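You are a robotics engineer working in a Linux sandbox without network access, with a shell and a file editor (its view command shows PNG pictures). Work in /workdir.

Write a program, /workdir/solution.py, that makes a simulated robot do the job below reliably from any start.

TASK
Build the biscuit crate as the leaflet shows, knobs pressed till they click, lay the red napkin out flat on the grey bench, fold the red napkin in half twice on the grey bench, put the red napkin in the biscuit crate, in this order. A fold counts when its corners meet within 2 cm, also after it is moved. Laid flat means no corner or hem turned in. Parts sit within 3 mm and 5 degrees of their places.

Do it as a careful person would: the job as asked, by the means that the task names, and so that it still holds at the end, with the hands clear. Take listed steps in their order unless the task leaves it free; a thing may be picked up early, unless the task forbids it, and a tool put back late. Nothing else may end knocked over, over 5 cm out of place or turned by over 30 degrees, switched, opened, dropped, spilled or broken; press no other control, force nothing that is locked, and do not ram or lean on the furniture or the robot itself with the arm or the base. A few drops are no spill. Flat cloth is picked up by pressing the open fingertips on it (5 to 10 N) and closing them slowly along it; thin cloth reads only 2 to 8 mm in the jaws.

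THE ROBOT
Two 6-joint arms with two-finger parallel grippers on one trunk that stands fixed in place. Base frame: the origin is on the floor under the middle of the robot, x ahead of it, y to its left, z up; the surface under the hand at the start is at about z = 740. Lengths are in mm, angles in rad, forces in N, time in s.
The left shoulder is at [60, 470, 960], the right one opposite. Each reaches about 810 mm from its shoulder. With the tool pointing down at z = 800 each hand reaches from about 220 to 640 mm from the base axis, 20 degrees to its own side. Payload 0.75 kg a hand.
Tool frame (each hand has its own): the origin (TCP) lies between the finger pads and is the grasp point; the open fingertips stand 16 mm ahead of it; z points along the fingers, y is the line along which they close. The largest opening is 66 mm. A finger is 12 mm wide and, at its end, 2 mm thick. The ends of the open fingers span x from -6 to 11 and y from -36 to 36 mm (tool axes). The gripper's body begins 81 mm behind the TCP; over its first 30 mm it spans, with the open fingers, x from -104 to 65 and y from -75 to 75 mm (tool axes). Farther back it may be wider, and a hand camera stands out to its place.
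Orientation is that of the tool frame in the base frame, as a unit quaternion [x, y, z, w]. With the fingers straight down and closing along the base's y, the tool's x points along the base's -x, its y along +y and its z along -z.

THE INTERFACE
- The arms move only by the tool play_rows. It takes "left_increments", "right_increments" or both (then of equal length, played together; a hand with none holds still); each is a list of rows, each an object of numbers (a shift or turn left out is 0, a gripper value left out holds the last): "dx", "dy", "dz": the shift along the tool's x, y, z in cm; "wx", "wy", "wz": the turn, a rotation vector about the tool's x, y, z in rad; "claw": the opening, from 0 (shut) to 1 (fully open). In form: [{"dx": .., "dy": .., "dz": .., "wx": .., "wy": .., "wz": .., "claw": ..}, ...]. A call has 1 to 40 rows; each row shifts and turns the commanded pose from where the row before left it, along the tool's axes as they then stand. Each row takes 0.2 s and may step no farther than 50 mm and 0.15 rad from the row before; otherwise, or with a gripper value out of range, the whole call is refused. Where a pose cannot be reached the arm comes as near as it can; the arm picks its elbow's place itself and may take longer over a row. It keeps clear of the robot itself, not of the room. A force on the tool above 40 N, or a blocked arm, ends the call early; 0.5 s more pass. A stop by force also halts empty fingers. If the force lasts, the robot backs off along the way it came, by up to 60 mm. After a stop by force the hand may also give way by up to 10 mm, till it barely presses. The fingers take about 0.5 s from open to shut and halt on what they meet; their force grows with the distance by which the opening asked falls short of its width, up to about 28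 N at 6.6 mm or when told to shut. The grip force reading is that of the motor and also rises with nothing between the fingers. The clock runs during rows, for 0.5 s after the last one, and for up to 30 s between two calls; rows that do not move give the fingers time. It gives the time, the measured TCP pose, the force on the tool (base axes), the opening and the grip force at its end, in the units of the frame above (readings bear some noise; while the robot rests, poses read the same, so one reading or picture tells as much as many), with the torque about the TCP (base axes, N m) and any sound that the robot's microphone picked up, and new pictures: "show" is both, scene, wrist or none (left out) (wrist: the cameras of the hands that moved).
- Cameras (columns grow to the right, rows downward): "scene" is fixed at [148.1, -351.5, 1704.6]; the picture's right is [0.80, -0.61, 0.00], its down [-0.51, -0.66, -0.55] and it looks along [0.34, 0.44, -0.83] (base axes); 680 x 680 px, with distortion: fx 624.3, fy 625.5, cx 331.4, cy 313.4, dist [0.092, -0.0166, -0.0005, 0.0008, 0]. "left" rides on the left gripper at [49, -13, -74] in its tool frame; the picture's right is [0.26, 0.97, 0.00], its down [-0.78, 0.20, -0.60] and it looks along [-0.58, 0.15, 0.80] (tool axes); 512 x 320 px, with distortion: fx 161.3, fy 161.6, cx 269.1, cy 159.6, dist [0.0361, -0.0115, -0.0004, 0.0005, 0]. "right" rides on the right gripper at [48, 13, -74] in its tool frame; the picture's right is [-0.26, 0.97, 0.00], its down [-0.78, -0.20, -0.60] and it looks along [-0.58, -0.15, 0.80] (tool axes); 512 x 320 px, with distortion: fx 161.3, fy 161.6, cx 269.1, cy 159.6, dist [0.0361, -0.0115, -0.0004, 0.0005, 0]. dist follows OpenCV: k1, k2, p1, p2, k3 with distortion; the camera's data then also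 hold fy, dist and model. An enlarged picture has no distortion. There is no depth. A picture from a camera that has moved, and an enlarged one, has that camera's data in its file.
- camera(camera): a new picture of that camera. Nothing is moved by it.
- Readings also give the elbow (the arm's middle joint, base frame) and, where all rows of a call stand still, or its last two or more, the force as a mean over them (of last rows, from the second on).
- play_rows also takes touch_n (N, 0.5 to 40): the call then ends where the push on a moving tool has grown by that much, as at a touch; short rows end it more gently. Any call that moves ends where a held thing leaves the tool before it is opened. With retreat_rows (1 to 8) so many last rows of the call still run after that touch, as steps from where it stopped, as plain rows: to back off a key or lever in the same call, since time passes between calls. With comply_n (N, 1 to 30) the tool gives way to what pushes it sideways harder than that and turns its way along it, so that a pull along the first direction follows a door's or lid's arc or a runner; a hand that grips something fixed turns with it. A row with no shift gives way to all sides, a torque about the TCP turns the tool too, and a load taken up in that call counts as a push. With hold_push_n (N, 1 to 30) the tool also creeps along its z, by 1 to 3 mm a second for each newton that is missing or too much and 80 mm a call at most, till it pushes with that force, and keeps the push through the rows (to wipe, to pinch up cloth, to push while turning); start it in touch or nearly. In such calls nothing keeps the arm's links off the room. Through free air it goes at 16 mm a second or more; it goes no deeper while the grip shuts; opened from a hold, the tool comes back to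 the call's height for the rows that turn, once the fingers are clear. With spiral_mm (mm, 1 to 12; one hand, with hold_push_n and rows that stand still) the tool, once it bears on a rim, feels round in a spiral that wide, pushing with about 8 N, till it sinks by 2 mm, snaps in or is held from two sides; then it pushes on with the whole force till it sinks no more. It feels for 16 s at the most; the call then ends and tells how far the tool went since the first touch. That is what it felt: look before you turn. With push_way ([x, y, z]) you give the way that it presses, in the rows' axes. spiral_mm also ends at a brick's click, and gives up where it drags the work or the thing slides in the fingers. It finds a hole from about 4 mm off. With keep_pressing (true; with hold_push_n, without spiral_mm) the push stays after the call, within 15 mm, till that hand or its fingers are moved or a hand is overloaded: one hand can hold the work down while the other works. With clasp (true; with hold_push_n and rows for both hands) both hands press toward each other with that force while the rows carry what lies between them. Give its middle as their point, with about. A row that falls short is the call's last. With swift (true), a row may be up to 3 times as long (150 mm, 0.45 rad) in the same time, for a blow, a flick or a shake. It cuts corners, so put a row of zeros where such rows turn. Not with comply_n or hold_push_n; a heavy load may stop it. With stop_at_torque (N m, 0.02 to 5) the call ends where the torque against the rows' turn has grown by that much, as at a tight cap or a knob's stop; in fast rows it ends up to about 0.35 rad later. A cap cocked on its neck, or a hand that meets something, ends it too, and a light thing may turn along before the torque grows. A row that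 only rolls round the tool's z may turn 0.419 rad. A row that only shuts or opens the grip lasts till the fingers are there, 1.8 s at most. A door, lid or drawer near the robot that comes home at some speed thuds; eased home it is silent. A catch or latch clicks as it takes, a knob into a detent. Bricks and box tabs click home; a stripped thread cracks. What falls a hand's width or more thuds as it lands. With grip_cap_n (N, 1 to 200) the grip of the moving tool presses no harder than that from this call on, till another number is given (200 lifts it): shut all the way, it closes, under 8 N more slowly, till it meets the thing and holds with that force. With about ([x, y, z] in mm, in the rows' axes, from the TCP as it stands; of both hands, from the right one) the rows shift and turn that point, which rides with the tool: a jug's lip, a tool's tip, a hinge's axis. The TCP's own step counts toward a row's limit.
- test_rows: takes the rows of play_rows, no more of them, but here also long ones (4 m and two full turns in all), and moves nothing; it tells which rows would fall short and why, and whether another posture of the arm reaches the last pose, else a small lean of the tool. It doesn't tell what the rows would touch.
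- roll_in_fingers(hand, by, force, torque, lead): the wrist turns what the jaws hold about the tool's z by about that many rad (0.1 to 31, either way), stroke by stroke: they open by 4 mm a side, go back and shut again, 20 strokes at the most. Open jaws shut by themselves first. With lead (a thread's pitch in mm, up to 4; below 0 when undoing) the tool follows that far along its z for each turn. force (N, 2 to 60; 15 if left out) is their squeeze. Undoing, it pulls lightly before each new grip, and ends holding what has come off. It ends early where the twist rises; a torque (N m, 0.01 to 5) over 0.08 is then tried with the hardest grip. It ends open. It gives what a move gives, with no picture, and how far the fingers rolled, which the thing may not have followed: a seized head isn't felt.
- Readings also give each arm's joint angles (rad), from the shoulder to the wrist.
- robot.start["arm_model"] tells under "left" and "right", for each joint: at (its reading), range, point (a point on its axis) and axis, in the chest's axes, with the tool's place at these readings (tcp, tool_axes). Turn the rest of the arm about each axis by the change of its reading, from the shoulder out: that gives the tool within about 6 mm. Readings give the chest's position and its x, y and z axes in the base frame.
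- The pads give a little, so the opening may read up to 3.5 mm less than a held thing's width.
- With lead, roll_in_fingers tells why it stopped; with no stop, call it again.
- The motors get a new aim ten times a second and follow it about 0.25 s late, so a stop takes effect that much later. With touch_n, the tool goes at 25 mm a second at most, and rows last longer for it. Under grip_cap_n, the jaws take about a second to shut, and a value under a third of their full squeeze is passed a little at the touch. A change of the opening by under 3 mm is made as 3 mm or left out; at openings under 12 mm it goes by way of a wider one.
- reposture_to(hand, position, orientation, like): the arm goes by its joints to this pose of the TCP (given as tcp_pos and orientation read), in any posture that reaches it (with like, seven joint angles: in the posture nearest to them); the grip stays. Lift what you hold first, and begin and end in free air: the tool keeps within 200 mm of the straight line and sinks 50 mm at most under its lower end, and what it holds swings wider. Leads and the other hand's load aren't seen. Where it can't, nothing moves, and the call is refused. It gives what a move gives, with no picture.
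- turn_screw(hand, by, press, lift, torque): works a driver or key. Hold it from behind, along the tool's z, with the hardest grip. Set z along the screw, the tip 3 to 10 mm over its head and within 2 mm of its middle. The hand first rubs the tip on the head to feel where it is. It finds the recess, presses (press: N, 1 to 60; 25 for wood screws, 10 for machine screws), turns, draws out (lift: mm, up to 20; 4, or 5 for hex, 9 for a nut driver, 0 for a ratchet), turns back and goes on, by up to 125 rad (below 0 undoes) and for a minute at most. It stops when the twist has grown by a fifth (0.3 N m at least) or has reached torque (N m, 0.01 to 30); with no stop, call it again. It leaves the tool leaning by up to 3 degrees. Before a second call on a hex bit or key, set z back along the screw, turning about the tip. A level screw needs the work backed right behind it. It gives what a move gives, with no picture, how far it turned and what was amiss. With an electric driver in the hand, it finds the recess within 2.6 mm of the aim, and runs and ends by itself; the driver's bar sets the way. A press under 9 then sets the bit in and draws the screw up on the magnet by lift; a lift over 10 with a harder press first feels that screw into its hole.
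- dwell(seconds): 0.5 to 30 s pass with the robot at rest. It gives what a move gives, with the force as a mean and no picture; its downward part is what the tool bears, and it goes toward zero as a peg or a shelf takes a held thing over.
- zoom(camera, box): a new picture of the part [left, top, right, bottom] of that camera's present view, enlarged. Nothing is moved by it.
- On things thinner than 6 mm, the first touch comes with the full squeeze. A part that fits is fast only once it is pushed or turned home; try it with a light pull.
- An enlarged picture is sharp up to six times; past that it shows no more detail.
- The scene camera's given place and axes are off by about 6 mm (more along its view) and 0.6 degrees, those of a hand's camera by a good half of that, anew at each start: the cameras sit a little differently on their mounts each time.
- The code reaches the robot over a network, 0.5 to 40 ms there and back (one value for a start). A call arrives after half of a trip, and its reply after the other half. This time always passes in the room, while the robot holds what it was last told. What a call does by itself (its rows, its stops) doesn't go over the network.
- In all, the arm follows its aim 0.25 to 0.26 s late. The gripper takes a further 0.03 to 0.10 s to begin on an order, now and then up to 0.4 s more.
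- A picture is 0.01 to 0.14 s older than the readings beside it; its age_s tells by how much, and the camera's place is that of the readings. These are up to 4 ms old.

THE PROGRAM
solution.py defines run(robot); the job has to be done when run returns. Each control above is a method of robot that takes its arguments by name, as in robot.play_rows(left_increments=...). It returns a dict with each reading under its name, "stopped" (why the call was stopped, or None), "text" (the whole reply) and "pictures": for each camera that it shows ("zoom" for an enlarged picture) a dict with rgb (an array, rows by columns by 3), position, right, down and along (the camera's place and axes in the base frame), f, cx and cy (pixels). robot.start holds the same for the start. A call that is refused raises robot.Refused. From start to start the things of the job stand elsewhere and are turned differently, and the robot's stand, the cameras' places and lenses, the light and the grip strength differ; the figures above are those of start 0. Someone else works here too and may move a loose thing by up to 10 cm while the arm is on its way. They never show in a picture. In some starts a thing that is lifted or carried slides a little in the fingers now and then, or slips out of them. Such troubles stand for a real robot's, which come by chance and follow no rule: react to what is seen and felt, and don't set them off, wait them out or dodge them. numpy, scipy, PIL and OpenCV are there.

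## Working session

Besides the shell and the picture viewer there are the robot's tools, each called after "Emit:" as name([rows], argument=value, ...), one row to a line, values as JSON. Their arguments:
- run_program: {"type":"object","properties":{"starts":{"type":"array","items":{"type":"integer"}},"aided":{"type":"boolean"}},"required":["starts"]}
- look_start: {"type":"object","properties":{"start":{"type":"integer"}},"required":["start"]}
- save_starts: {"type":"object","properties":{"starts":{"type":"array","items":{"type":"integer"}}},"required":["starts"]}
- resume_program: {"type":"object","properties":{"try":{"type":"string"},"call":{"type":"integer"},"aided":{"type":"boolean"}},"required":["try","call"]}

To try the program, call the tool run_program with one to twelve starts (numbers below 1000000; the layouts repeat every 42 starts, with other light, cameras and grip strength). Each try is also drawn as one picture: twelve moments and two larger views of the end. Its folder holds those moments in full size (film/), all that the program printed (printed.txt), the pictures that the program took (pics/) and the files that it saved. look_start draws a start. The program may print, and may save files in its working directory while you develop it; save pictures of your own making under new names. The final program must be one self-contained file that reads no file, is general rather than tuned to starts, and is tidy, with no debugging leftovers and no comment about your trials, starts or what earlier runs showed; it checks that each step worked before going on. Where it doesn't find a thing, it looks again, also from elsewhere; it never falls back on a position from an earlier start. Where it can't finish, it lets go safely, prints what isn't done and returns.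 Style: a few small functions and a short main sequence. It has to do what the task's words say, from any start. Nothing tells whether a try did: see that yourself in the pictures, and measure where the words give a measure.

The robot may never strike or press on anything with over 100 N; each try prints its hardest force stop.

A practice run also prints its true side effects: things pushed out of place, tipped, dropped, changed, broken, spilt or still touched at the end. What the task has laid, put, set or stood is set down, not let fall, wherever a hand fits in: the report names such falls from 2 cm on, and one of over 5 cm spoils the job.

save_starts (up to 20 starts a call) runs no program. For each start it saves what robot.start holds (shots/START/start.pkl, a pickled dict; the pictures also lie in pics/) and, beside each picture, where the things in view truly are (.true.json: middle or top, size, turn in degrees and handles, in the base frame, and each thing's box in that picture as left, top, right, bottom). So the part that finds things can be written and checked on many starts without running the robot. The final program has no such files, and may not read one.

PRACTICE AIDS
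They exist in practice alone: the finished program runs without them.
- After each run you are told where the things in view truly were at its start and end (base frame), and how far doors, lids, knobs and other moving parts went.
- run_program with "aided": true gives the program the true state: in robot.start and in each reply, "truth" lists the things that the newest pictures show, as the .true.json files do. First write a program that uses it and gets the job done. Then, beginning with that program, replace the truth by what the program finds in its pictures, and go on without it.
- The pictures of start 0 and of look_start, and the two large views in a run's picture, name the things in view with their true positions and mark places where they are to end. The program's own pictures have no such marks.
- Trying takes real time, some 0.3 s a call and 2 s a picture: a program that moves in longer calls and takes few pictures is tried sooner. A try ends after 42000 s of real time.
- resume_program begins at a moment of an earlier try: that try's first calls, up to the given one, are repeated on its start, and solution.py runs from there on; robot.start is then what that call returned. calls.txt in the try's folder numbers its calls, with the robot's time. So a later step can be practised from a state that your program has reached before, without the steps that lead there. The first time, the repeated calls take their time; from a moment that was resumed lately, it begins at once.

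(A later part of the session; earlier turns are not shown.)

```bash
cd /workdir; cat lib/m_hold.py lib/dev.py; cat exp/d_k.py exp/w3.py; cat mk.sh
```

```text
# ---------------------------------------------------------------- holding the napkin
# A stance is a tool pose as six numbers that can be blended: the place of the fingertips,
# the hand's lean (a level rotation vector) and its turn about the upright (degrees).

TIPS = frame([3.75, 0, TIP])             # the middle of the fingers' ends, in the tool's frame
HOVER = BENCH + 115
BRINK = 256.0                            # fingertips are set down beyond this, clear of the bench's edge
LEANS = np.arange(-0.72, 0.73, 0.08)
DEPTH = 30.0                             # how much of a single hem a hand takes
GRIPS = {1: 2.0, 2: 2.3, 4: 3.0}         # the opening that holds so many layers without creasing them


def side_of(arm):
    return 1 if arm.side == "left" else -1


def tipped(toward, angle):
    """The lean that takes the hand's body toward a level direction."""
    return angle * np.cross(Z, toward)[:2]


def posed(stance):
    return frame(stance[:3], rotation([*stance[3:5], 0]) @ pointing_down(stance[5])) @ inv(TIPS)


def within_roll(arm, point, yaw, limit=180):
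    """The turn about the upright as the wrist has to reach it, with the hand at a point."""
    waist = heading(point - arm.shoulder)
    return waist + np.clip(wrap(yaw - waist), -limit, limit)


def stance_of(arm):
    axes, point = arm.goal[:3, :3], (arm.goal @ TIPS)[:3, 3]
    lean = unit(np.cross(-Z, axes[:, 2])) * np.arccos(np.clip(-axes[2, 2], -1, 1))
    return np.r_[point, lean[:2], within_roll(arm, point, heading(-rotation(-lean) @ axes[:, 0]))]


def moved(stance, by):
    return stance + np.r_[by, 0, 0, 0]


def eased(arm, stance):
    """The stance with the hand leaning back toward its shoulder as far as the arm needs."""
    def effort(tilt):
        q = arm.posture(posed(stance + tilt * back))
        return np.inf if q is None else strain(q) + 3 * tilt ** 2
    back = np.r_[0, 0, 0, np.cross(level(heading(stance[:3] - arm.shoulder)), Z)]
    return stance + min(np.arange(0, 1.4, 0.06), key=effort) * back


def holding(arm, point, inward, lean=(0, 0)):
    """A stance with the fingertips at a point and the inner finger toward a heading."""
    return eased(arm, np.r_[point, lean, within_roll(arm, np.array(point), inward - 90 * arm.inner, 160)])


def at_height(arm, height):
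    now = stance_of(arm)
    return eased(arm, moved(now, (BENCH + height - now[2]) * Z))


def unblocked(arms):
    """After a stop: cloth that shifts in the fingers is no reason to break off, but anything else is."""
    arm = next(iter(arms))
    if "left the tool" not in arm.stopped:
        raise Failed("a hand has met something")
    return arm


def glide(routes, step=14.0, rest=1, width=None, **options):
    """Takes one or both hands through their stances, in step with each other."""
    paths = {arm: [stance_of(arm)] for arm in routes}
    for stops in zip(*routes.values()):
        changes = [np.abs(stop - path[-1]) for stop, path in zip(stops, paths.values())]
        count = 1 + int(max(max(np.linalg.norm(d[:3]) / step, np.hypot(*d[3:5]) / 0.08, d[5] / 6) for d in changes))
        for stop, path in zip(stops, paths.values()):
            path += list(np.linspace(path[-1], stop, count + 1)[1:])
    paths = {arm: [posed(s) for s in path[1:] + path[-1:] * rest] for arm, path in paths.items()}
    while not play(paths, width, **options):
        arm = unblocked(paths)
        done = np.argmin([np.linalg.norm(gap(arm.pose, T)[:3]) for T in paths[arm]])
        paths = {arm: path[done:] for arm, path in paths.items()}


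def bear(arms, force):
    """Has the fingertips, which rest on something, press on it with this force."""
    aims = {}
    for arm in arms:
        start, arm.goal = arm.aim, shifted(arm.goal, (arm.pose[2, 3] - arm.goal[2, 3]) * Z)
        arm.aims([arm.goal], False)
        step = gap(start, arm.leaning(-force * Z))
        aims[arm] = [nudged(start, k * step) for k in (0, 0.25, 0.5, 0.75, 1, 1)]
    send({arm: [arm.goal] for arm in arms}, aims)


def come_near(stances, width):
    glide({arm: [moved(stance, 12 * Z)] for arm, stance in stances.items()}, width=width)
    for arm in stances:
        arm.settle()


def touch(stances):
    """Sets the fingertips down afresh, wherever they stand."""
    glide({arm: [moved(stance_of(arm), max(stance[2] + 7 - stance_of(arm)[2], 0) * Z), moved(stance, 7 * Z), moved(stance, -5 * Z)]
           for arm, stance in stances.items()}, 3, 2)


def lift_off(arms, height, **options):
    for arm in arms:
        arm.trim = np.zeros(6)
    glide({arm: [moved(stance_of(arm), k ** 1.6 * height * Z) for k in np.linspace(0.2, 1, 6)] for arm in arms}, rest=0, **options)


def back_off(arms, height=100):
    glide({arm: [at_height(arm, max(height, stance_of(arm)[2] - BENCH))] for arm in arms}, 20, 0)


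def footing(cell, arm, spot, inward, opening, inners=(1, -1), leans=LEANS, floor=0.0):
    """The easiest way to set both fingertips on the bench round a spot, in line with a heading:
    its cost, the stance, and which finger is ahead."""
    hand, ways = hand_points(opening), [(np.inf, None, 0)]
    for inner, lean in itertools.product(inners, leans if spot[0] - abs(level(inward)[0]) * opening / 2 > BRINK else ()):
        stance = np.r_[spot[:2], BENCH + floor + 2 + 5 * abs(lean), lean * level(inward)[:2], within_roll(arm, spot, inward - 90 * inner)]
        cost = 4 * lean ** 2 + column(arm, posed(stance), HOVER)[0]
        clear = all(between_hands(shifted(posed(stance), up * Z), cell.other(arm).goal) > 8 for up in (0, 55, 115))
        if cost < ways[-1][0] and clear and cell.room_over(apply(posed(stance), hand[hand[:, 2] < -5])) > 8:
            ways.append((cost, stance, inner))
    return ways[-1]


def tilted(arm, stance, slope):
    """The stance with the inner fingertip raised and the outer one lowered."""
    return stance + np.r_[0, 0, 0, tipped(-arm.inner * level(stance[5] + 90), slope), 0]


def tip_height(arm, finger):
    """How high the inner (1) or the outer (-1) fingertip is."""
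    return apply(arm.pose @ TIPS, finger * arm.inner * (arm.width / 2 + 1) * Y)[2]


def straddle(stances, opening, layers):
    """Presses the outer fingertip of each hand on the bench and the inner one on the cloth, having felt how high each is.
    Gives how much higher the inner one is set."""
    come_near(stances, opening)
    touch({arm: tilted(arm, stance, (3 + 0.7 * layers) / opening) for arm, stance in stances.items()})
    bench = {arm: tip_height(arm, -1) for arm in stances}
    stances = {arm: moved(stance, (bench[arm] - BENCH) * Z) for arm, stance in stances.items()}
    touch({arm: tilted(arm, stance, (0.7 * layers - 2.5) / opening) for arm, stance in stances.items()})
    rises = {arm: np.clip(tip_height(arm, 1) - bench[arm] + (0.7 if layers == 1 else -0.25), 0, 7) for arm in stances}
    touch({arm: tilted(arm, stance, rises[arm] / opening) for arm, stance in stances.items()})
    bear(stances, 6 if layers == 1 else P.get('pin', 14))
    log('  straddle', *[np.array([bench[a] - BENCH, rises[a] - 0.7, tip_height(a, -1) - bench[a], tip_height(a, 1) - bench[a]]) for a in stances])
    return rises


def set_jaws(arms, width, only=None):
    """Works the fingers, or only those of some hands, while the hands stay as they are.
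    Cloth that shifts in the fingers may stop this and end the hands' push, which is then given again."""
    goals, aims = {arm: [arm.goal] for arm in arms}, {arm: arm.aim for arm in arms}
    hold = lambda rows, jaws: send(goals, {arm: [arm.aim] + [aims[arm]] * rows for arm in arms}, width, jaws, grip_cap_n=200)
    jaws = list(only or arms)
    for _ in range(3):
        if not jaws or hold(1, jaws):
            return
        log('   jaws stopped', width, [arm.width for arm in arms])
        hold(2, [])
        jaws = [arm for arm in jaws if abs(arm.width - max(width, 2)) > 3]


def gather(rises, opening, layers):
    """Nearly shuts each hand with both fingertips kept down, while it drifts toward the inner one."""
    starts = {arm: (tilted(arm, stance_of(arm), -rise / opening), arm.trim) for arm, rise in rises.items()}
    drift, narrowest, last = (0.25, 0.55 * opening, 14) if layers == 1 else (0.5, 10, P.get('last', 7))
    pose = lambda arm, w: posed(moved(tilted(arm, starts[arm][0], rises[arm] / max(w, narrowest)),
                                      (opening - w) * drift * arm.inner * level(starts[arm][0][5] + 90)))
    for _ in range(4):
        widths = np.r_[np.arange(max(arm.width for arm in rises) - 4, last + 2, -4), last]
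        for arm in rises:
            arm.trim = starts[arm][1]
        if play({arm: [pose(arm, w) for w in widths] for arm in rises}, widths, False, grip_cap_n=200) or "force" in arm.stopped:
            return


def clamp(arms, width):
    """Shuts the hands on the cloth. A fold that stands across the jaws is let loose once, so that it tips over."""
    set_jaws(arms, width)
    log('  clamp', [(arm.width, arm.squeeze) for arm in arms])
    for arm in arms:
        if arm.width > max(width, 2) + 4:
            log('  JAM', arm.side, arm.width)
            set_jaws(arms, min(arm.width + 5, OPENING), [arm])
            set_jaws(arms, width, [arm])


def nip(stances, opening, layers):
    """Presses the open fingertips on the cloth and shuts them slowly, so that a ridge rises between them."""
    come_near(stances, opening)
    touch(stances)
    bear(stances, 6)
    for width in np.arange(opening - 4, 12, -4):
        set_jaws(stances, width)
    clamp(stances, GRIPS[layers])
    w = [arm.width for arm in stances] #D
    lift_off(stances, 30, grip_cap_n=2 + 3 * layers)
    log('  PINCHED', w, [arm.width for arm in stances], [arm.squeeze for arm in stances])


def scoop(cell, hems, depth=DEPTH, layers=1, inners=None, leans=None):
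    """Takes the napkin by a place on its edge for each hand (given with the heading into the cloth): one finger pins it,
    the other slides in over the bench and pushes the edge up against the first. False if an edge is not there."""
    opening = min(depth + 16, OPENING)

    def plan(arm, point, inners):
        inward = hems[arm][1]
        spot = point + (depth + 1 - opening / 2) * level(inward)
        cost, stance, arm.inner = footing(cell, arm, spot, inward, opening, inners, leans[arm] if leans else LEANS)
        log('  plan', arm.side, cost, stance, arm.inner)
        return stance

    stances = {arm: plan(arm, hems[arm][0], [inners[arm]] if inners else (1, -1)) for arm in hems}
    if any(stance is None for stance in stances.values()):
        return False
    for arm, stance in stances.items():
        swing_over(arm, posed(stance), HOVER)
    glide({arm: [moved(stance, 55 * Z)] for arm, stance in stances.items()}, 20, 2, OPENING)
    edges = {arm: look_with(cell, arm, hem[0], 60).edge(*hem) for arm, hem in hems.items()}
    log('  edges', *hems.values(), *edges.values())
    stances = {arm: None if edge is None else plan(arm, edge, [arm.inner]) for arm, edge in edges.items()}
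    if any(stance is None for stance in stances.values()):
        back_off(hems)
        return False
    gather(straddle(stances, opening, layers), opening, layers); peek(hems, 'g', 28)
    clamp(hems, GRIPS[layers])
    w = [arm.width for arm in hems] #D
    lift_off(hems, 24, grip_cap_n=2 + 3 * layers)
    log('  SCOOPED', depth, w, [arm.width for arm in hems], [arm.squeeze for arm in hems])
    peek(hems, 'up')
    return True


def pluck(cell, arm, spot, floor=0.0):
    """Pinches the napkin up from above. False if the hand cannot get there."""
    ways = (footing(cell, arm, spot, inward, 34, floor=floor) for inward in cell.chance.uniform(0, 180, 4))
    _, stance, arm.inner = min(ways, key=lambda way: way[0])
    if stance is None:
        return False
    swing_over(arm, posed(stance), HOVER + 10 * floor)
    nip({arm: stance}, 34, 1)
    return True


def got_hold(*arms):
    """Whether each of the hands feels cloth between its fingers. If not, they let go."""
    if all(arm.squeeze > 0.25 for arm in arms):
        return True
    let_go(*arms)
    return False


def let_go(*arms):
    """Opens the hands just over the bench, so that what they hold springs out flat."""
    if any(stance_of(arm)[2] > BENCH + 45 for arm in arms):
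        glide({arm: [at_height(arm, 28)] for arm in arms}, 10)
    any(play({arm: [arm.goal] * 3 for arm in arms}, 60, grip_cap_n=200) for _ in range(2))
    back_off(arms)


def roll_out(arms, ahead, far, opening=50.0, clear=100):
    """Opens the hands low over the bench while the rear finger goes on toward a heading and tips the held hem over."""
    shares, paths = np.array([0.1, 0.25, 0.45, 0.7, 1, 1]), {}
    widths = 5 + (opening - 5) * np.minimum(1.5 * shares, 1)
    for arm in arms:
        front = arm.goal[:3, 1] * (arm.goal[:3, 1] @ level(ahead)) * [1, 1, 0]
        paths[arm] = [posed(eased(arm, moved(stance_of(arm), k * (far * level(ahead) + 6 * Z) + w / 2 * front))) for k, w in zip(shares, widths)]
    while not play(paths, widths, grip_cap_n=200):
        unblocked(arms)
        paths, widths = {arm: path[-3:] for arm, path in paths.items()}, widths[-3:]
    back_off(arms, clear)


def slide(routes):
    """Sets the shut fingertips of one or both hands on the napkin, and draws it along through their stances."""
    for arm, route in routes.items():
        swing_over(arm, posed(route[0]), HOVER)
    firsts = {arm: route[0] for arm, route in routes.items()}
    come_near(firsts, 0)
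    touch(firsts)
    bear(routes, 1.5)
    glide({arm: [moved(stance, (stance_of(arm)[2] - route[0][2]) * Z) for stance in route[1:]] for arm, route in routes.items()}, 7)
    lift_off(routes, 40)
    back_off(routes)


import time, pickle, os
np.set_printoptions(precision=1, suppress=True, linewidth=200)
LOG = open('log.txt', 'w')
CLOCK = [0.0, 0]; SEEN = {}
def log(*a):
    print('%4.0f #%d' % tuple(CLOCK), *['%.2f' % x if isinstance(x, float) else x for x in a], file=LOG); LOG.flush()
class Spy:
    def __init__(s, robot): s.r = robot; s.start = robot.start; s.Refused = robot.Refused
    def __getattr__(s, n):
        f = getattr(s.r, n)
        def g(**k):
            CLOCK[1] += 1
            r = f(**k)
            if 'clock' in r: CLOCK[0] = r['clock']
            if P.get('jaws') and 'left_width' in r: log('      jaws', n, {a: b for a, b in k.items() if 'incr' not in a and n == 'play_rows'}, [np.round([row['claw'] * 66 for row in v if 'claw' in row][-2:], 1).tolist() for a, v in k.items() if 'incr' in a], r['left_width'], r['left_grasp_force'], '|', r['right_width'], r['right_grasp_force'])
            for name in {t['name'] for t in r.get('truth', [])}:
                for c in [np.array(t['centre']) for t in r['truth'] if t['name'] == name and 'centre' in t and 'napkin' not in name]:
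                    old = SEEN.setdefault(name, [])
                    if all(np.linalg.norm(c - o) > 12 for o in old):
                        old.append(c)
                        if c[2] < 800 and CLOCK[1] > 8: log('   TRUTH', name, c)
            if r.get('stopped'): log('   STOP', n, r['stopped'][:150])
            for l in r.get('text', '').split('\n'):
                if 'out of reach' in l: log('   SHORT', l[:200])
            for l in r.get('text', '').split('\n'):
                if 'sound' in l or 'hear' in l: log('   SOUND', l[:150])
            return r
        return g
def rep(a, tag=''):
    g = gap(a.goal, a.pose)
    log(tag, a.side[0], 'p', a.pose[:3, 3], 'err', g[:3], np.degrees(g[3:]), 'F', a.force, 'w', a.width)
def truths(robot, cam='scene'):
    return robot.camera(camera=cam).get('truth', [])
def truth(robot, name, cam='scene'):
    return [t for t in truths(robot, cam) if t['name'] == name]
def true_frame(t,z=740,dyaw=90):
    return frame([*t['centre'][:2],z],turn(Z,t['yaw']+dyaw))
def deg(g): return np.r_[g[:3], np.degrees(g[3:])]
def draw(name, views, things, others=()):
    ims=[]
    for pic, eye in views:
        im = pic.rgb.copy()
        for t in things:
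            pts,px,n,free=visible_edges(t,list(things)+[o for o in others if o not in things],pic,eye.T,False)
            for p,f in zip(px,free):
                x,y=p.astype(int); im[y:y+2,x:x+2]=(0,255,255) if f else (0,0,255)
        k=400/im.shape[0]
        ims.append(cv2.resize(im,None,fx=k,fy=k,interpolation=cv2.INTER_AREA if k<1 else cv2.INTER_CUBIC))
    cv2.imwrite('v%04d_%s.jpg' % (CLOCK[1], name), np.hstack(ims)[..., ::-1])
def checkpoint(cell, name):
    import copy
    r = cell.robot
    for o in (cell, cell.scene, *cell.arms, *[a.camera for a in cell.arms]): o.robot = None
    shapes = {id(globals()[n]): n for n in ('BASE', 'RAIL', 'RED', 'CREAM', 'GREEN', 'KNOB', 'RACK')}
    state = dict(call=CLOCK[1], scene_eye=cell.scene_eye, things=[(t.T, shapes[id(t.shape)], cell.built.get(t)) for t in cell.things],
                 arms=[{k: v for k, v in a.__dict__.items() if k not in ('camera', 'robot', 'holding')} for a in cell.arms], start=r.start)
    for o in (cell, cell.scene, *cell.arms, *[a.camera for a in cell.arms]): o.robot = r
    pickle.dump(state, open('%s%d.pkl' % (name, CLOCK[1]), 'wb')); log('CHECKPOINT', name)
def restore(robot, path, call=None):
    state = pickle.load(open(path, 'rb')); now = robot.start
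    robot.start = state['start']; CLOCK[1] = call or state['call']
    cell = Cell(robot); cell.scene_eye = state['scene_eye']
    for a, d in zip(cell.arms, state['arms']): a.__dict__.update(d)
    if call:
        now = robot.dwell(seconds=0.5)
        for a in cell.arms:
            a.read(now); a.goal, a.q, a.aim, a.at, a.trim = a.pose, a.joints, a.told(a.joints), a.joints, np.zeros(6)
    for T, n, place in state['things']:
        t = Guess(T, globals()[n]); cell.things.append(t)
        if place is not None: cell.built[t] = place
        if n == 'BASE': cell.base = t
        if n == 'RACK': cell.rack = t
    return cell
def draw_look(look, middle, half, name='look', marks=()):
    h = half * 1.15; n = 330 if half > 120 else 200
    xs = middle[0] + np.linspace(h, -h, n); ys = middle[1] + np.linspace(h, -h, n)
    P = np.stack(np.broadcast_arrays(xs[:, None], ys[None, :], 741.), -1)
    im = cv2.remap(look.picture.rgb, (look.picture.project(P, look.eye) - 0.5).astype(np.float32), None, cv2.INTER_LINEAR)
    px = lambda p: (int((middle[1] + h - p[1]) * (n - 1) / (2 * h)), int((middle[0] + h - p[0]) * (n - 1) / (2 * h)))
    for T in marks:
        if np.ndim(T) == 1: cv2.circle(im, px(T), 3, (0, 0, 255), 1)
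        else:
            for d in (X, Y): cv2.line(im, px(T[:3, 3]), px(apply(T, 30 * d)), (0, 0, 255), 1)
    cv2.imwrite(('v%04d_%s.jpg' if half > 120 or PEEK[0] else 'h%04d_%s.jpg') % (CLOCK[1], name), im[..., ::-1])
    p = look.picture
    if not marks: pickle.dump(dict(rgb=p.rgb, f=p.f, centre=p.centre, eye=look.eye, white=p.white, middle=middle, half=half), open('v%04d_%s.pkl' % (CLOCK[1], name), 'wb'))
def snap(arm, at, tag, half=55):
    pic = arm.camera.shoot(arm.camera.box_round(np.asarray(at) + block([-half, half], [-half, half], [0, 25]), arm.eye(arm.joints), 0))
    cv2.imwrite('p%04d_%s.jpg' % (CLOCK[1], tag), pic.rgb[..., ::-1])
ORACLE = [None]
def gaps(robot, tag, layers=0, cam='scene'):
    t = nap(robot, tag, cam); ORACLE[0] = None
    if t:
        C = np.array(t['own_corners'])
        g = [round(float(np.linalg.norm(C[i] - C[j]))) for i, j in ((0, 1), (0, 2), (0, 3), (1, 2), (1, 3), (2, 3))]
        log('      gaps', tag, g)
        if layers > 1 and P.get('oracle'): ORACLE[0] = (sorted(g)[1] if layers == 2 else max(g)) <= P['oracle']
def nap(robot, tag='', cam='scene'):
    if 'truth' not in robot.start: return
    r = robot.camera(camera=cam)
    if tag in ('hang2', 'end') or tag[:1] == '!': cv2.imwrite('v%04d_s_%s.jpg' % (CLOCK[1], tag), np.asarray(r['pictures'][cam]['rgb'])[..., ::-1])
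    for t in r.get('truth', []):
        if 'napkin' in t['name']:
            log('   NAP', tag, np.array(t['own_corners']).astype(int).tolist(), t['lies_open'], t['top_z']); return t
PEEK = [False]; P = {}
def peek(arms, tag, half=40):
    if PEEK[0]:
        for a in arms: snap(a, stance_of(a)[:3] - 8 * Z, tag + a.side[0], half); rep(a, '    ' + tag)
def next_params():
    import json
    todo = json.load(open('/workdir/tmp/params.json')); json.dump(todo[1:], open('/workdir/tmp/params.json', 'w'))
    P.update(todo[0]); log('PARAMS', todo[0])
def zoomed(cell, at, tag, half=200):
    pic = cell.scene.shoot(cell.scene.box_round(np.asarray(at) + block([-half, half], [-half, half], [0]), cell.scene_eye, 0))
    cv2.imwrite('p%04d_%s.jpg' % (CLOCK[1], tag), pic.rgb[..., ::-1])
def trace(cell, tag):
    F = cell.base.T @ frame(FLOOR * Z, turn(Z, 45)); arm = cell.right
    t = nap(cell.robot, tag, 'left')
    if t: log('TRACE', apply(inv(F), (arm.pose @ TIPS)[:3, 3]).round(), apply(inv(F), np.array(t['own_corners']))[[3, 0, 1, 2]].round().astype(int).tolist())
    if PEEK[0]: snap(cell.left, apply(F, [60, 0, 60]), tag, 130)
PEEK[0] = True
arm = R
GRIPS[4] = P.get('grip', 3.0)
F = lambda: cell.base.T @ frame(FLOOR * Z, turn(Z, 135))
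route = lambda *stops: {arm: [holding(arm, apply(F(), [along, 0, up]), heading(F()[:, 0])) for along, up in stops]}
corners = laid_corners(cell, 4)
inward = heading(corners[3] - corners[1])
if not (scoop(cell, {arm: (corners[1], inward)}, P['depth'], 4, {arm: 1}, {arm: [0]}) and got_hold(arm)): raise Failed('no hold')
gaps(robot, 'scooped')
now = stance_of(arm)[:3]
glide({arm: [holding(arm, now + along * level(inward) + up * Z, inward) for along, up in ((25, 60), (110, 180), (120, 290))]}, 14)
gaps(robot, 'hang')
k = P['depth'] - 50
glide(route((60, 325), (85, 220 - k)), 14, 3)
glide(route((85, 190 - k), (50, 140), (5, 88), (-36 + k, 46), (-56 + k, P.get('high', 22))), 8, 2)
gaps(robot, 'laid', cam='right')
peek([arm], 'laid', 70)
roll_out([arm], heading(F()[:, 0]) + 180, *P.get('roll', (8, 44)), 180)
look = look_in_crate(cell)
gaps(robot, 'in', 4, 'right')
snap(arm, apply(F(), [-85, 0, 0]), 'c', 45)
if P.get('pat'):
    C = np.array(nap(robot, 'x', 'right')['own_corners'], float)
    tip = apply(inv(F()), C[2]); log('tip', tip)
    at = lambda along, up: holding(arm, apply(F(), [tip[0] + along, tip[1], up]), heading(F()[:, 0]))
    swing_over(arm, posed(at(40, 3)), BENCH + 180)
    glide({arm: [at(40, 40)]}, 14, 0, 0)
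    come_near({arm: at(40, 3)}, 0)
    glide({arm: [at(40, 8), at(4, 7)]}, 4, 1)
    gaps(robot, 'wiped', cam='right')
    touch({arm: at(4, 3)})
    bear([arm], 8)
    gaps(robot, 'pressed', cam='right')
    lift_off([arm], 40)
    gaps(robot, 'patted', cam='right')
    come_near({arm: at(20, 3)}, 0)
    touch({arm: at(20, 3)})
    bear([arm], 12)
    lift_off([arm], 40)
    gaps(robot, 'patted', cam='right')
    back_off([arm], 180)
    look = look_in_crate(cell)


def run(robot):
    robot = Spy(robot); next_params()
    cell = restore(robot, '/workdir/runs/' + P['from'], P.get('call')); L, R = cell.arms
    cell.room_over = relief(cell.things)
    try:
        exec(open("/workdir/exp/" + P["do"]).read(), {**globals(), **locals()})
    except Failed as e:
        log('FAILED', e); print('FAILED', e)
#!/bin/bash
# usage: mk.sh exp-file
cd /workdir; cat lib/[a-z]_*.py lib/dev.py "$@" > solution.py; python3 -c "import ast;ast.parse(open('solution.py').read())"
```

```bash
cd /workdir; cat lib/l_napkin.py lib/n_flat.py
```

```text
# ---------------------------------------------------------------- seeing the napkin

SIDE, CHECK, STRIPE = 327.0, 38.5, 12.0  # the napkin's side, and the pitch and width of its pale stripes
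DOT = 1.5                                # mm to a pixel of the map
MAP = np.stack(np.meshgrid(np.arange(190, 730, DOT), np.arange(-700, 380, DOT), [BENCH + 1]), -1)[:, :, 0]


def weave(u, v):
    """The dye at a point, measured from the napkin's white corner: 0 is white or off the napkin, 1 is red."""
    inside = (np.minimum(u, v) > 0) & (np.maximum(u, v) < SIDE)
    return np.float32(inside * (0.5 * (u % CHECK > STRIPE) + 0.5 * (v % CHECK > STRIPE)))


def disc(radius):
    return cv2.getStructuringElement(cv2.MORPH_ELLIPSE, (2 * int(radius / DOT) + 1,) * 2)


def sample(chart, points):
    """The values of a map at a sheet of points."""
    return cv2.remap(np.float32(chart), np.float32((points[..., :2] - MAP[0, 0, :2]) / DOT), None, cv2.INTER_LINEAR)


def patch(T, half):
    """A square sheet of points round the origin of T, one for each pixel."""
    span = np.arange(-int(half / DOT), int(half / DOT) + 1) * DOT
    return apply(T, np.stack(np.meshgrid(span, span, [0]), -1)[:, :, 0])


def unlike(dye, free, pattern, weights):
    """For each place of a pattern on a map, how much they differ where the view is free, and how much of the view is free."""
    over = lambda chart, kernel: cv2.filter2D(np.float32(chart), -1, np.float32(kernel), borderType=cv2.BORDER_CONSTANT)
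    seen = np.maximum(over(free, weights), 1e-3)
    squares = over(free * dye ** 2, weights) - 2 * over(free * dye, weights * pattern) + over(free, weights * pattern ** 2)
    return np.sqrt(np.maximum(squares, 0) / seen), seen / weights.sum()


class Look:
    """The bench as it would look from straight above: its dye, where the view is free, and where the napkin is."""

    def __init__(self, things, picture, eye, floor=0.0, forearm=()):
        at = np.float32(picture.project(MAP + floor * Z, eye) - 0.5)
        flat = lambda image: cv2.remap(np.float32(image), at, None, cv2.INTER_LINEAR)
        hidden = (paint(things, lambda p: picture.project(p, eye), eye, tuple(picture.size)) >= 0) | (picture.likeness("robot") > 0.5)
        for point in forearm:
            radius = 26 * picture.f / max(apply(inv(eye), point)[2], 50)
            hidden |= cv2.circle(np.zeros(hidden.shape, np.uint8), picture.project(point, eye).astype(int).tolist(), int(radius), 1, -1) > 0
        self.free = flat(~ndimage.binary_dilation(ndimage.binary_opening(hidden, iterations=2), iterations=3)) > 0.99
        self.dye = flat(picture.likeness("pink") + picture.likeness("red")) * self.free / 2
        cloth = (self.dye > 0.25) & (cv2.dilate(np.uint8(self.dye > 0.75), disc(14)) > 0)
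        labels = ndimage.label(cv2.morphologyEx(np.uint8(cloth), cv2.MORPH_CLOSE, disc(9)))[0]
        self.mask = ndimage.binary_fill_holes(labels == 1 + np.argmax(np.bincount(labels.ravel(), minlength=2)[1:]))
        self.points = MAP[self.mask]
        self.area = len(self.points) * DOT ** 2
        self.whole = self.area > 0.1 * SIDE ** 2 and np.sum(cv2.dilate(np.uint8(self.mask), disc(6)) & ~self.free) < 0.004 * len(self.points)
        self.picture, self.eye = picture, eye #D

    def outline(self):
        pixels = max(cv2.findContours(np.uint8(self.mask), cv2.RETR_EXTERNAL, cv2.CHAIN_APPROX_NONE)[0], key=len)[:, 0]
        return ndimage.gaussian_filter1d(MAP[pixels[:, 1], pixels[:, 0]], 2, axis=0, mode="wrap")

    def rim(self):
        """Places all round the outline, each with the heading into the cloth and how well the stripes run with the outline there."""
        outline, places = self.outline(), []
        for point, way in list(zip(outline, np.roll(outline, -14, axis=0) - np.roll(outline, 14, axis=0)))[::8]:
            inward = max(heading(way) + 90, heading(way) - 90, key=lambda h: sample(self.mask, patch(frame(point + 9 * level(h)), 6)).sum())
            dye = sample(self.dye, patch(frame(point + 27 * level(inward), turn(Z, inward)), 26))
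            places.append((point, inward, (dye.mean(0).var() + dye.mean(1).var()) / (dye.var() + 1e-3)))
        return places

    def corners(self):
        """The napkin's own corners that lie open on the bench, the clearest first: how unlike the pattern each is,
        and its pose (x and y along its hems)."""
        window = tuple(slice(s.start, s.stop, 2) for s in ndimage.find_objects(cv2.dilate(np.uint8(self.mask), disc(45)))[0])
        trials = []
        for number, angle in itertools.product(range(4), range(0, 360, 4)):
            local = patch(frame(R=turn(Z, -angle)), 58)
            depth = local[..., :2].min(-1)
            weights = (depth > -13) * ramp(np.linalg.norm(local, axis=-1), 58, 30)
            uv = (local - [SIDE / 2, SIDE / 2, 0]) @ turn(Z, 90 * number).T + SIDE / 2
            pattern = cv2.GaussianBlur(weave(uv[..., 0], uv[..., 1]), (0, 0), 1.2)
            differs, seen = unlike(self.dye[window], self.free[window], pattern[::2, ::2], weights[::2, ::2])
            trials.append(np.where(seen > 0.85, differs, 1))
        least, which = np.min(trials, axis=0), np.argmin(trials, axis=0)
        best = (least < 0.2) & (least == ndimage.minimum_filter(least, int(30 / DOT)))
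        found = [(float(d), frame(p, turn(Z, 4 * (k % 90)))) for d, p, k in zip(least[best], MAP[window][best], which[best])]
        return sorted(found, key=lambda corner: corner[0])

    def squares(self, least=0.55):
        """The middles of the red squares, of which at least so much is to be seen."""
        _, _, stats, middles = cv2.connectedComponentsWithStats(np.uint8(self.mask & (self.dye > 0.75)), connectivity=4)
        share = stats[:, 4] * (DOT / (CHECK - STRIPE)) ** 2
        return MAP[0, 0, :2] + DOT * middles[(share > least) & (share < 1.45)]

    def edge(self, point, inward):
        """Where the napkin begins along a line through a point; None if it does not begin near there."""
        steps = np.arange(-36, 37.0)
        line_up = apply(frame(point, turn(Z, inward)), np.stack(np.meshgrid(steps, np.arange(-13, 14), [0]), -1)[:, :, 0])
        cloth = (2 * (sample(self.dye, line_up).mean(0) > 0.2) - 1) * (sample(self.free, line_up).mean(0) > 0.5)
        at = np.argmin(np.cumsum(cloth))
        if 8 <= at < len(steps) - 9 and cloth[at - 8:at].mean() < -0.5 < 0.5 < cloth[at + 1:at + 9].mean():
            return point + (steps[at] + 0.5) * level(inward)

    def box(self):
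        """The four corners of the napkin as it lies: near right, far right, far left, near left."""
        points = np.c_[cv2.boxPoints(cv2.minAreaRect(np.float32(self.points[:, :2]))), [BENCH + 1] * 4]
        return self.trued(points[[np.argmax(points @ level(wrap(heading(points[1] - points[0]), 90) + a)) for a in (-135, -45, 45, 135)]])

    def trued(self, points):
        """Four rough corners, each moved on to the edges next to it where these are to be seen."""
        corners = points.copy()
        for i, side in itertools.product(range(4), (-1, 1)):
            along, across = (unit(points[(i + k) % 4] - points[i]) for k in (side, -side))
            found = self.edge(points[i] + 30 * along + 8 * across, heading(across))
            corners[i] += 0 if found is None else (found - points[i]) @ across * across
        return corners


def grid_of(places):
    """Numbers the middles of red squares by row and column, from 0. Also gives the grid's two steps."""
    steps = (places[:, None] - places).reshape(-1, 2) @ [1, 1j]
    axes = turn(Z, np.degrees(np.angle((steps[np.abs(np.abs(steps) - CHECK) < 5] ** 4).sum())) / 4)[:2, :2]
    checks = places @ axes / CHECK
    numbers = np.round(checks - np.angle(np.exp(2j * np.pi * checks).sum(0)) / (2 * np.pi))
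    return numbers - numbers.min(0), CHECK * axes.T


def lies_flat(look):
    """Whether all the napkin's squares are to be seen, in rows of their full length, with no corner or hem missing round them."""
    places = look.squares()
    log('   squares', len(places), 'area', look.area / SIDE ** 2)
    if len(places) != 64:
        return False
    numbers, steps = grid_of(places)
    if np.any(numbers.max(0) != 7) or len(np.unique(numbers, axis=0)) < 64:
        return False
    rows, bends = places[np.lexsort(numbers.T)].reshape(8, 8, 2), places - numbers @ steps
    shortest = np.linalg.norm([rows[0] - rows[-1], rows[:, 0] - rows[:, -1]], axis=-1).min()

    def spread(checks):
        weights = np.exp(-2.5 * np.linalg.norm(checks[..., None, :] - numbers, axis=-1))
        return checks @ steps + weights @ bends / weights.sum(-1, keepdims=True)

    uv = np.stack(np.meshgrid(*[np.arange(-9, SIDE + 9, DOT)] * 2, indexing="ij"), -1)
    pattern, checks = weave(uv[..., 0], uv[..., 1]), (uv - (CHECK + STRIPE) / 2) / CHECK
    sheets = [sample(look.dye, spread(np.where(flips, 7 - checks, checks))) for flips in itertools.product((0, 1), repeat=2)]
    dye = min(sheets, key=lambda sheet: np.abs(sheet - pattern).mean())
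    missing = cv2.distanceTransform(np.uint8((dye < 0.15) & (cv2.blur(pattern, (3, 3)) > 0.2)), cv2.DIST_L2, 5).max() * DOT
    log('   flat: ripple', float(np.ptp(bends, axis=0).max()), 'missing', float(missing), 'short', float(7 * CHECK - shortest))
    return missing < 4.4 and shortest > 7 * CHECK - 7


def look_with(cell, arm, middle, half, floor=0.0):
    """A look at a square of the bench with a hand's camera, or with the scene camera."""
    picture, eye = cell.views([np.r_[middle[:2], BENCH] + block([-half, half], [-half, half], [0])], [arm] if arm else [], not arm)[0]
    things = [thing for thing in cell.things if thing is not cell.base or not floor]
    look = Look(things, picture, eye.T, floor, () if arm else cell.right.bones(cell.right.joints)[1])
    draw_look(look, middle, half)
    return look


def look_over(cell, arm, spot, half=190, floor=0.0):
    """A look from above with a free hand."""
    target = np.r_[spot[:2], BENCH]
    poses = [aimed(arm, target, 140 + half, heading(arm.shoulder - target), elevation) for elevation in (88 if floor else 75, 65, 55, 45)]
    arm.swing(next((T for T in poses if arm.posture(T) is not None), poses[-1]))
    arm.grip(OPENING, 1)
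    return look_with(cell, arm, target, half, floor)


def find_napkin(cell, near=(455, 0), half=360):
    """Looks for the napkin with the scene camera, and with the hands' cameras where that does not show all of it."""
    cell.room_over = relief(cell.things)
    clear_view(cell, near)
    looks = [look_with(cell, None, near, half)]
    for spot in ((480, -250), (620, -400), (470, 80)):
        park(*cell.arms)
        if looks[-1].whole:
            return looks[-1]
        spot = looks[-1].points.mean(0) if looks[-1].area > 0.04 * SIDE ** 2 else spot
        looks.append(look_over(cell, cell.left if spot[1] > -120 else cell.right, spot, 260))
    park(*cell.arms)
    look = max(looks, key=lambda look: look.area)
    if look.area < 0.1 * SIDE ** 2:
        raise Failed("the napkin is not to be seen")
    return look


# ---------------------------------------------------------------- laying the napkin flat

MIDDLE = np.array([450, 0, BENCH + 1])   # where the napkin is laid out and folded
SPAN = SIDE - 2 * DEPTH + 2              # how far apart the hands are when they hold the two ends of a hem


def by_corner(T):
    """The places on a corner's two hems where it can be taken, each with the heading into the cloth."""
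    return [(apply(T, (DEPTH - 1) * hem), heading(T[:3, :3] @ inward)) for hem, inward in ((X, Y), (Y, X))]


def hardship(cell, arm, hem, inners=(1, -1)):
    return footing(cell, arm, hem[0] + (DEPTH / 2 - 7) * level(hem[1]), hem[1], DEPTH + 16, inners)[0]


def take_best(cell, offers, depth=DEPTH):
    """Of offers (cost, arm, place on the napkin's edge), takes the one that is easiest. Gives the arm, or None."""
    offers = sorted(((cost + cell.chance.uniform(0, 0.7) + 5 * sum(np.linalg.norm(hem[0] - spot) < 25 for spot in cell.missed), arm, hem)
                     for cost, arm, hem in offers), key=lambda offer: offer[0])
    rated = [(cost + hardship(cell, arm, hem), arm, hem) for cost, arm, hem in offers[:24]]
    cost, arm, hem = min(rated, key=lambda offer: offer[0], default=(np.inf, None, None))
    log('take best', cost, arm and arm.side, hem)
    if cost < 9:
        taken = scoop(cell, {arm: hem}, depth) and got_hold(arm)
        cell.missed = [] if taken else cell.missed[-3:] + [hem[0]]
        return arm if taken else None


def corner_offers(corners, arms):
    return [(50 * max(differs - 0.13, 0), arm, hem) for differs, T in corners for hem in by_corner(T) for arm in arms]


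def rim_offers(look, arms, away_from):
    """Places on the napkin's outline: the cheapest are those on a hem, far from a given point."""
    rim = look.rim()
    far = np.array([np.linalg.norm(point - away_from) for point, _, _ in rim])
    return [(4.5 - 2 * hemlike + (far.max() - d) / 30, arm, (point, inward)) for (point, inward, hemlike), d in zip(rim, far) for arm in arms]


def side_offers(look, tail, arm):
    """Places on the outline of the trailed napkin, about a third of a hem's length from its end."""
    for point, inward, hemlike in look.rim():
        far = np.linalg.norm(point - tail)
        if 80 < far < 150:
            yield abs(far - 112) / 25 + 4 * (1 - hemlike), arm, (point, inward)


def trail(arm, start, end, twist=0.0):
    """Lifts the napkin till it hangs free from one hand, and lowers it on a slope from one place to another,
    so that its lowest corner lies open behind."""
    start, end, now = np.r_[start, BENCH], np.r_[end, BENCH], stance_of(arm)
    x, y, facing = min(now[0], 590), now[1], now[5] + 90 * arm.inner
    stops = [x, max(y, -400), BENCH + 200], [x, max(y, -380), BENCH + 445], [x, max(y, min(start[1], -190)), BENCH + 445]
    stances = [holding(arm, stop, facing) for stop in stops]
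    arm.inner, inward = -side_of(arm), heading(start - end) + twist
    glide({arm: stances + [holding(arm, start + 445 * Z, inward)]}, 22, 5)
    nap(arm.robot, 'hung')
    glide({arm: [holding(arm, start + k * (end - start) + up * Z, inward) for k, up in ((0.25, 385), (0.6, 270), (1, 120))]})


def put_aside(cell):
    """Sees to it that the napkin is out of the crate's way, at the far right of the bench."""
    for _ in range(8):
        look = find_napkin(cell, (480, -270))
        nap(cell.robot, 'aside')
        log('in lane', np.sum(look.points[:, 0] < 535) * DOT ** 2, look.area)
        if np.sum(look.points[:, 0] < 535) * DOT ** 2 < 300:
            return
        arm = take_best(cell, corner_offers(look.corners(), [cell.right]) + rim_offers(look, [cell.right], look.points.mean(0)))
        if arm:
            trail(arm, (632, -215), (640, -410))
            let_go(arm)
    raise Failed("the napkin is in the crate's way")


def abreast(cell):
    """How each hand's inner finger has to point for the hands to stand side by side without twisting what they hold."""
    turned = wrap(90 - heading(stance_of(cell.left) - stance_of(cell.right)))
    return {arm: np.clip(stance_of(arm)[5] + turned + 44 * side_of(arm), -146, 146) - 44 * side_of(arm) + 90 * arm.inner for arm in cell.arms}


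def hands_apart(cell):
    return np.linalg.norm((stance_of(cell.left) - stance_of(cell.right))[:3])


def draw_out(cell, span, unsure=None):
    """Hangs the napkin from both hands in front of the bench, and draws it on to the bench over the edge, which wipes it open.
    A hand that may have either hem of its corner is turned toward the other hand."""
    inwards = {arm: -75 * side_of(arm) if arm is unsure else inward for arm, inward in abreast(cell).items()}
    route = lambda *stops: {arm: [holding(arm, [x, side_of(arm) * span / 2, BENCH + up], inward) for x, up in stops] for arm, inward in inwards.items()}
    log('lay out', span, [round(wrap(v)) for v in inwards.values()])
    back_off(cell.arms, 130)
    glide(route((380, 345), (210, 345)), 24, 2)
    nap(cell.robot, 'hang2')
    glide(route((210, 150), (260, 80)), 18)
    glide(route((400, 45), (540, 34), (602, 24)))


def lay_out(cell, span=SPAN, unsure=None):
    draw_out(cell, span, unsure)
    roll_out(cell.arms, 0, 24, 32)


def by_the_tail(cell, other):
    """With the hem beside the opposite corner in the other hand, the napkin hangs with a neighbouring corner lowest.
    Drawn out, it shows that corner, and the other hand takes it. False if no corner lies open there."""
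    log('span')
    draw_out(cell, min(hands_apart(cell) + 8, 300))
    nap(cell.robot, 'tri')
    let_go(other)
    for _ in range(2):
        look = look_over(cell, other, (400, 0))
        apex = look.points[np.argmin(look.points[:, 0])]
        near = [(differs, T) for differs, T in look.corners() if T[0, 3] < min(apex[0] + 45, 450)]
        log('apex', apex, [(round(d, 2), T[:2, 3].round()) for d, T in near])
        if take_best(cell, corner_offers(near, [other]) + (rim_offers(look, [other], apex + 400 * X) if apex[0] < 410 else [])):
            return True
    return False


def next_corner(cell, holder):
    """With one corner in a hand, trails the napkin over the bench and gets a neighbouring corner into the other hand.
    Where the first hand turns out to hold no corner, the other takes over by the trailing end. Gives the hand that was first, or None."""
    for _ in range(7):
        other, side = cell.other(holder), side_of(holder)
        park(other)
        trail(holder, (320, -150 * side), (575, 205 * side), cell.chance.uniform(-40, 40))
        nap(cell.robot, 'kite')
        look, head = look_over(cell, other, (420, -20 * side), 210), stance_of(holder)[:3] * [1, 1, 0] + BENCH * Z
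        if look.area < 0.1 * SIDE ** 2 or np.linalg.norm(look.points - head, axis=1).min() > 130:
            break
        tail = look.points[np.argmax((look.points - head) @ [-0.6, -0.8 * side, 0])]
        length, corners = np.linalg.norm(tail - head), [(c, np.linalg.norm(c[1][:3, 3] - head)) for c in look.corners()]
        flanks = [c for c, far in corners if c[0] < 0.165 and 170 < far < min(length - 70, 275)]
        log('KITE', length, tail, [(round(c[0], 2), round(far)) for c, far in corners], 'flanks', len(flanks), 'hems', 1)
        if length <= 335:
            offers = corner_offers([c for c, far in corners if far > 170], [other]) + rim_offers(look, [other], head + 100 * Z)
            if not any(take_best(cell, offers) for _ in range(2)):
                break
            let_go(holder)
            holder = other
        elif take_best(cell, corner_offers(flanks, [other])) or take_best(cell, side_offers(look, tail, other)) and by_the_tail(cell, other):
            return holder
    let_go(holder)


def pluck_up(cell, look):
    """Pinches the napkin somewhere well inside its outline. Gives the arm, or None."""
    inside = MAP[cv2.erode(np.uint8(look.mask), disc(22)) > 0]
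    spot = cell.chance.choice(inside if len(inside) else look.points)
    arm = cell.left if spot[1] > 0 else cell.right
    return arm if pluck(cell, arm, spot) and got_hold(arm) else None


def hem_hold(cell, arm, inner, look, corners, end, toward, inward):
    """Where a hand takes a hem by one end: next to a corner that lies open, or else well away from it.
    Gives a cost, whether it is next to the corner, and the place."""
    outline = look.outline()
    ways = [(4.0, False, (outline[np.argmin(np.linalg.norm(outline - end - 80 * unit(toward - end), axis=1))], inward))]
    for differs, T in corners:
        if np.linalg.norm(T[:3, 3] - end) < 50 and abs(wrap(heading(T[:, 0]) - inward, 90)) < 25:
            ways += [(25 * max(differs - 0.12, 0) + abs(wrap(hold[1] - inward)) / 90, True, hold) for hold in by_corner(T)]
    return min(((cost + hardship(cell, arm, hold, [inner]), at_corner, hold) for cost, at_corner, hold in ways), key=lambda way: way[0])


def lay_anew(cell, look):
    """Takes a napkin that lies fairly open by its near or its far hem, and lays it out again."""
    box, corners, offers = look.box(), look.corners(), []
    for ends, inners in itertools.product((box[[3, 0]], box[[2, 1]]), ((-1, 1), (1, 1), (-1, -1))):
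        inward = heading(box.mean(0) - ends.mean(0))
        costs, at_corners, holds = zip(*(hem_hold(cell, arm, inner, look, corners, *pair, inward)
                                         for arm, inner, pair in zip(cell.arms, inners, (ends, ends[::-1]))))
        if np.linalg.norm(holds[0][0] - holds[1][0]) > (218 if sum(inners) else 166):
            offers.append((sum(costs) + cell.chance.uniform(0, 2), all(at_corners), holds, inners))
    cost, by_corners, holds, inners = min(offers, key=lambda offer: offer[0], default=(np.inf, False, None, None))
    log('take hem', cost, by_corners, holds, inners, [round(o[0], 1) for o in offers], [(round(d, 2), T[:2, 3].round()) for d, T in corners])
    if cost < 16 and scoop(cell, dict(zip(cell.arms, holds)), inners=dict(zip(cell.arms, inners))) and got_hold(*cell.arms):
        lay_out(cell, SPAN if by_corners else hands_apart(cell) + 6)


def open_up(cell, look):
    """Gets two neighbouring corners of a crumpled or folded napkin into the hands, and lays it out."""
    holder = take_best(cell, corner_offers(look.corners(), cell.arms) + rim_offers(look, cell.arms, look.points.mean(0)))
    holder = holder or pluck_up(cell, look)
    holder = holder and next_corner(cell, holder)
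    if holder:
        lay_out(cell, unsure=holder)


def in_place(corners):
    """Whether the napkin lies about square to the robot, where both hands can take it by the middle."""
    return np.all(np.abs(corners.mean(0) - MIDDLE)[:2] < 40) and abs(heading(corners[1] - corners[0])) < 14


def lay_flat(cell):
    """Works on the napkin, however it lies, till it is flat."""
    near = (520, -150)
    while cell.has_time():
        look, near = find_napkin(cell, near), MIDDLE
        nap(cell.robot, 'round')
        if lies_flat(look) and in_place(look.box()):
            return
        cell.layings = (cell.layings + 1) % 6 if look.area > 0.62 * SIDE ** 2 else 0
        (lay_anew if cell.layings else open_up)(cell, look)
    raise Failed("the napkin is not laid flat")
```

```bash
cd /workdir; cat exp/d_e.py; echo ------; cat lib_v14/o_fold.py | sed -n 95,175p; echo -----; cat exp/full.py; cat tmp/rel.py
```

```text
PEEK[0] = P.get('peek', True)
arm = R
F = lambda: cell.base.T @ frame(FLOOR * Z, turn(Z, P['way']))
route = lambda *stops: {arm: [holding(arm, apply(F(), [along, 0, up]), heading(F()[:, 0])) for along, up in stops]}
corners = laid_corners(cell, 4)
spot = np.array(P['mix']) @ corners
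inward = heading(np.array(P['toward']) @ corners - spot)
watch_from(cell, 100)
find_crate(cell)
if P.get('park', 1): park(L)
if not (scoop(cell, {arm: (spot, inward)}, P['depth'], 4) and got_hold(arm)): raise Failed('no hold')
gaps(robot, 'scooped')
now = stance_of(arm)[:3]
glide({arm: [holding(arm, now + along * level(inward) + up * Z, inward) for along, up in P['lift']]}, 10)
gaps(robot, 'hang')
glide(route(P['route'][0]), 10, 3)
watch_from(cell, 100)
for stop in P['route']:
    glide(route(stop), 8, 1)
    t = nap(robot, 'way', 'left')
    if t: log('TRACE', apply(inv(F()), (arm.pose @ TIPS)[:3, 3]).round(), apply(inv(F()), np.array(t['own_corners']))[[3, 0, 1, 2]].round().astype(int).tolist())
    if PEEK[0]: snap(L, apply(F(), [60, 0, 60]), 'way', 130)
roll_out([arm], heading(F()[:, 0]) + 180, *P.get('roll', (14, 22)), 180)
look = look_in_crate(cell)
gaps(robot, 'in', 4, 'right')
------
def fold(cell, layers):
    for _ in range(5):
        corners = laid_corners(cell, layers)
        if layers == 2 and not (in_place(corners) and np.linalg.norm(corners[3] - corners[0]) < 0.7 * SIDE):
            turn_strip(cell, corners)
        elif layers == 2 and not P.get('ridge'):
            if fold_over(cell, corners):
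                return
        elif pinch_middle(cell, corners, layers):
            return lay_double(cell, layers)
    raise Failed("the napkin is not folded")


def take_folded(cell):
    """Takes the folded napkin by the place where its four corners meet, having drawn it to where the hand can stand upright there."""
    arm = cell.right
    for _ in range(5 * (P.get('way') == 'B')):
        corners = laid_corners(cell, 4)
        crease = corners[[0, 3]].mean(0)
        inward = heading(corners.mean(0) - crease)
        if scoop(cell, {arm: (crease, inward)}, 36, 4, {arm: -1}, {arm: [0]}):
            gaps(cell.robot, 'scooped')
            now = stance_of(arm)[:3]
            return glide({arm: [holding(arm, now + along * level(inward) + up * Z, inward) for along, up in ((20, 50), (80, 130), (90, 290))]}, 12)
    for _ in range(5):
        corners = laid_corners(cell, 4)
        inward, by = heading(corners[3] - corners[1]), [490, -115, BENCH + 1] - corners[1]
        if np.linalg.norm(by) > 50:
            lead = max(corners, key=lambda corner: corner @ by)
            first = holding(arm, lead + 42 * unit(corners.mean(0) - lead) + 3 * Z, heading(lead - arm.shoulder) + 90 * arm.inner)
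            slide({arm: [first, eased(arm, moved(first, by))]})
        elif scoop(cell, {arm: (corners[1], inward)}, 54, 4, {arm: 1}, {arm: [0]}):
            gaps(cell.robot, 'scooped')
            now = stance_of(arm)[:3]
            return glide({arm: [holding(arm, now + along * level(inward) + up * Z, inward) for along, up in ((25, 60), (110, 180), (120, 290))]}, 12)
    raise Failed("the folded napkin is not taken up")


def put_in(cell):
    """Lays the hanging napkin down from one corner of the crate toward the opposite one."""
    arm = cell.right

    def route(*stops):
        diagonal = cell.base.T @ frame(FLOOR * Z, turn(Z, 0 if P.get('way') == 'B' else 135))
        return {arm: [holding(arm, apply(diagonal, [along, 0, up]), heading(diagonal[:, 0])) for along, up in stops]}

    take_folded(cell)
    gaps(cell.robot, 'hang')
    glide(route((70, 320)))
    watch_from(cell, 100)
    find_crate(cell)
    if P.get('way') == 'B':
        glide(route((80, 240), (92, 165)), 10, 3)
        glide(route((90, 135), (55, 112), (10, 78), (-30, 40), (-48, 15)), 8, 2)
    else:
        glide(route((70, 320), (100, 215)), 10, 3)
        glide(route((100, 190), (62, 140), (15, 88), (-26, 44), (-44, 13)), 8, 2)
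    gaps(cell.robot, 'laid', cam='left')
    peek([arm], 'laid', 90)
    roll_out([arm], heading(cell.base.T[:, 0]) - (180 if P.get('way') == 'B' else 45), 20 if P.get('way') == 'B' else 28, 20 if P.get('way') == 'B' else 24, 180)
    look = look_in_crate(cell)
    gaps(cell.robot, 'in', 4, 'right')
    if not neat(look, 4):
        raise Failed("the napkin does not lie folded in the crate")


def look_in_crate(cell):
    return look_over(cell, cell.right, cell.base.T[:3, 3], 150, FLOOR + 3)


def take_out(cell):
    """Sees to it that the napkin is not in the crate."""
    for _ in range(6):
        back_off([cell.right], 180)
        look = look_in_crate(cell)
        inside = look.points[np.abs(apply(inv(cell.base.T), look.points)[:, :2]).max(1) < 110]
        if len(inside) * DOT ** 2 < 0.03 * SIDE ** 2:
            return
        spot = 0.6 * cell.base.T[:3, 3] + 0.4 * cell.chance.choice(inside)
        if pluck(cell, cell.right, spot, FLOOR + 2) and got_hold(cell.right):
            trail(cell.right, (320, 150), (500, -150))
-----


PATIENCE = 1900.0; P['oracle'] = 24; PEEK[0] = False
_build, _peek = build_crate, peek
def build_crate(cell):
    P['way'] = 'AB'[int(sum(cell.robot.start['left_tcp_pos']) * 10) % 2]
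    try: _build(cell)
    except (Failed, cell.robot.Refused) as e:
        log('BUILD FAILED', e); print('BUILD FAILED', e); free_hands(cell)
_fold = fold
def fold(cell, layers):
    PEEK[0] = True
    try: _fold(cell, layers)
    finally: PEEK[0] = False
_put = put_in
def put_in(cell):
    PEEK[0] = True; P['way'] = 'A' if P['way'] == 'B' else 'B'; log('WAY', P['way'])
    try: _put(cell)
    finally: PEEK[0] = False
    log('STOWED'); print('stowed', CLOCK)
    if CLOCK[0] < PATIENCE - 400: raise Failed('once more')
import re,numpy as np,sys,glob,os
np.set_printoptions(precision=0,suppress=True,linewidth=200)
for d in sys.argv[1:] or [max(glob.glob('runs/*/'),key=os.path.getmtime)]:
  print(d)
  for l in open(d+'/log.txt'):
    m=re.search(r'NAP (\w+) (\[\[.*\]\])',l)
    if m and m.group(1) not in ('way',):
        C=np.array(eval(m.group(2)),float)
        A=np.array([[1,-1,0],[1,1,0],[0,0,2**.5]])/2**.5
        print(m.group(1).ljust(8), C[3], [ (A@(C[i]-C[3])).round().astype(int).tolist() for i in (0,1,2)], round(max(np.linalg.norm(a-b) for a in C for b in C)))
    elif re.search('TRACE|SCOOPED|clamp|JAM|FAILED|NEAT|PINCHED|STOP|straddle',l): print(l.rstrip()[:110])
```

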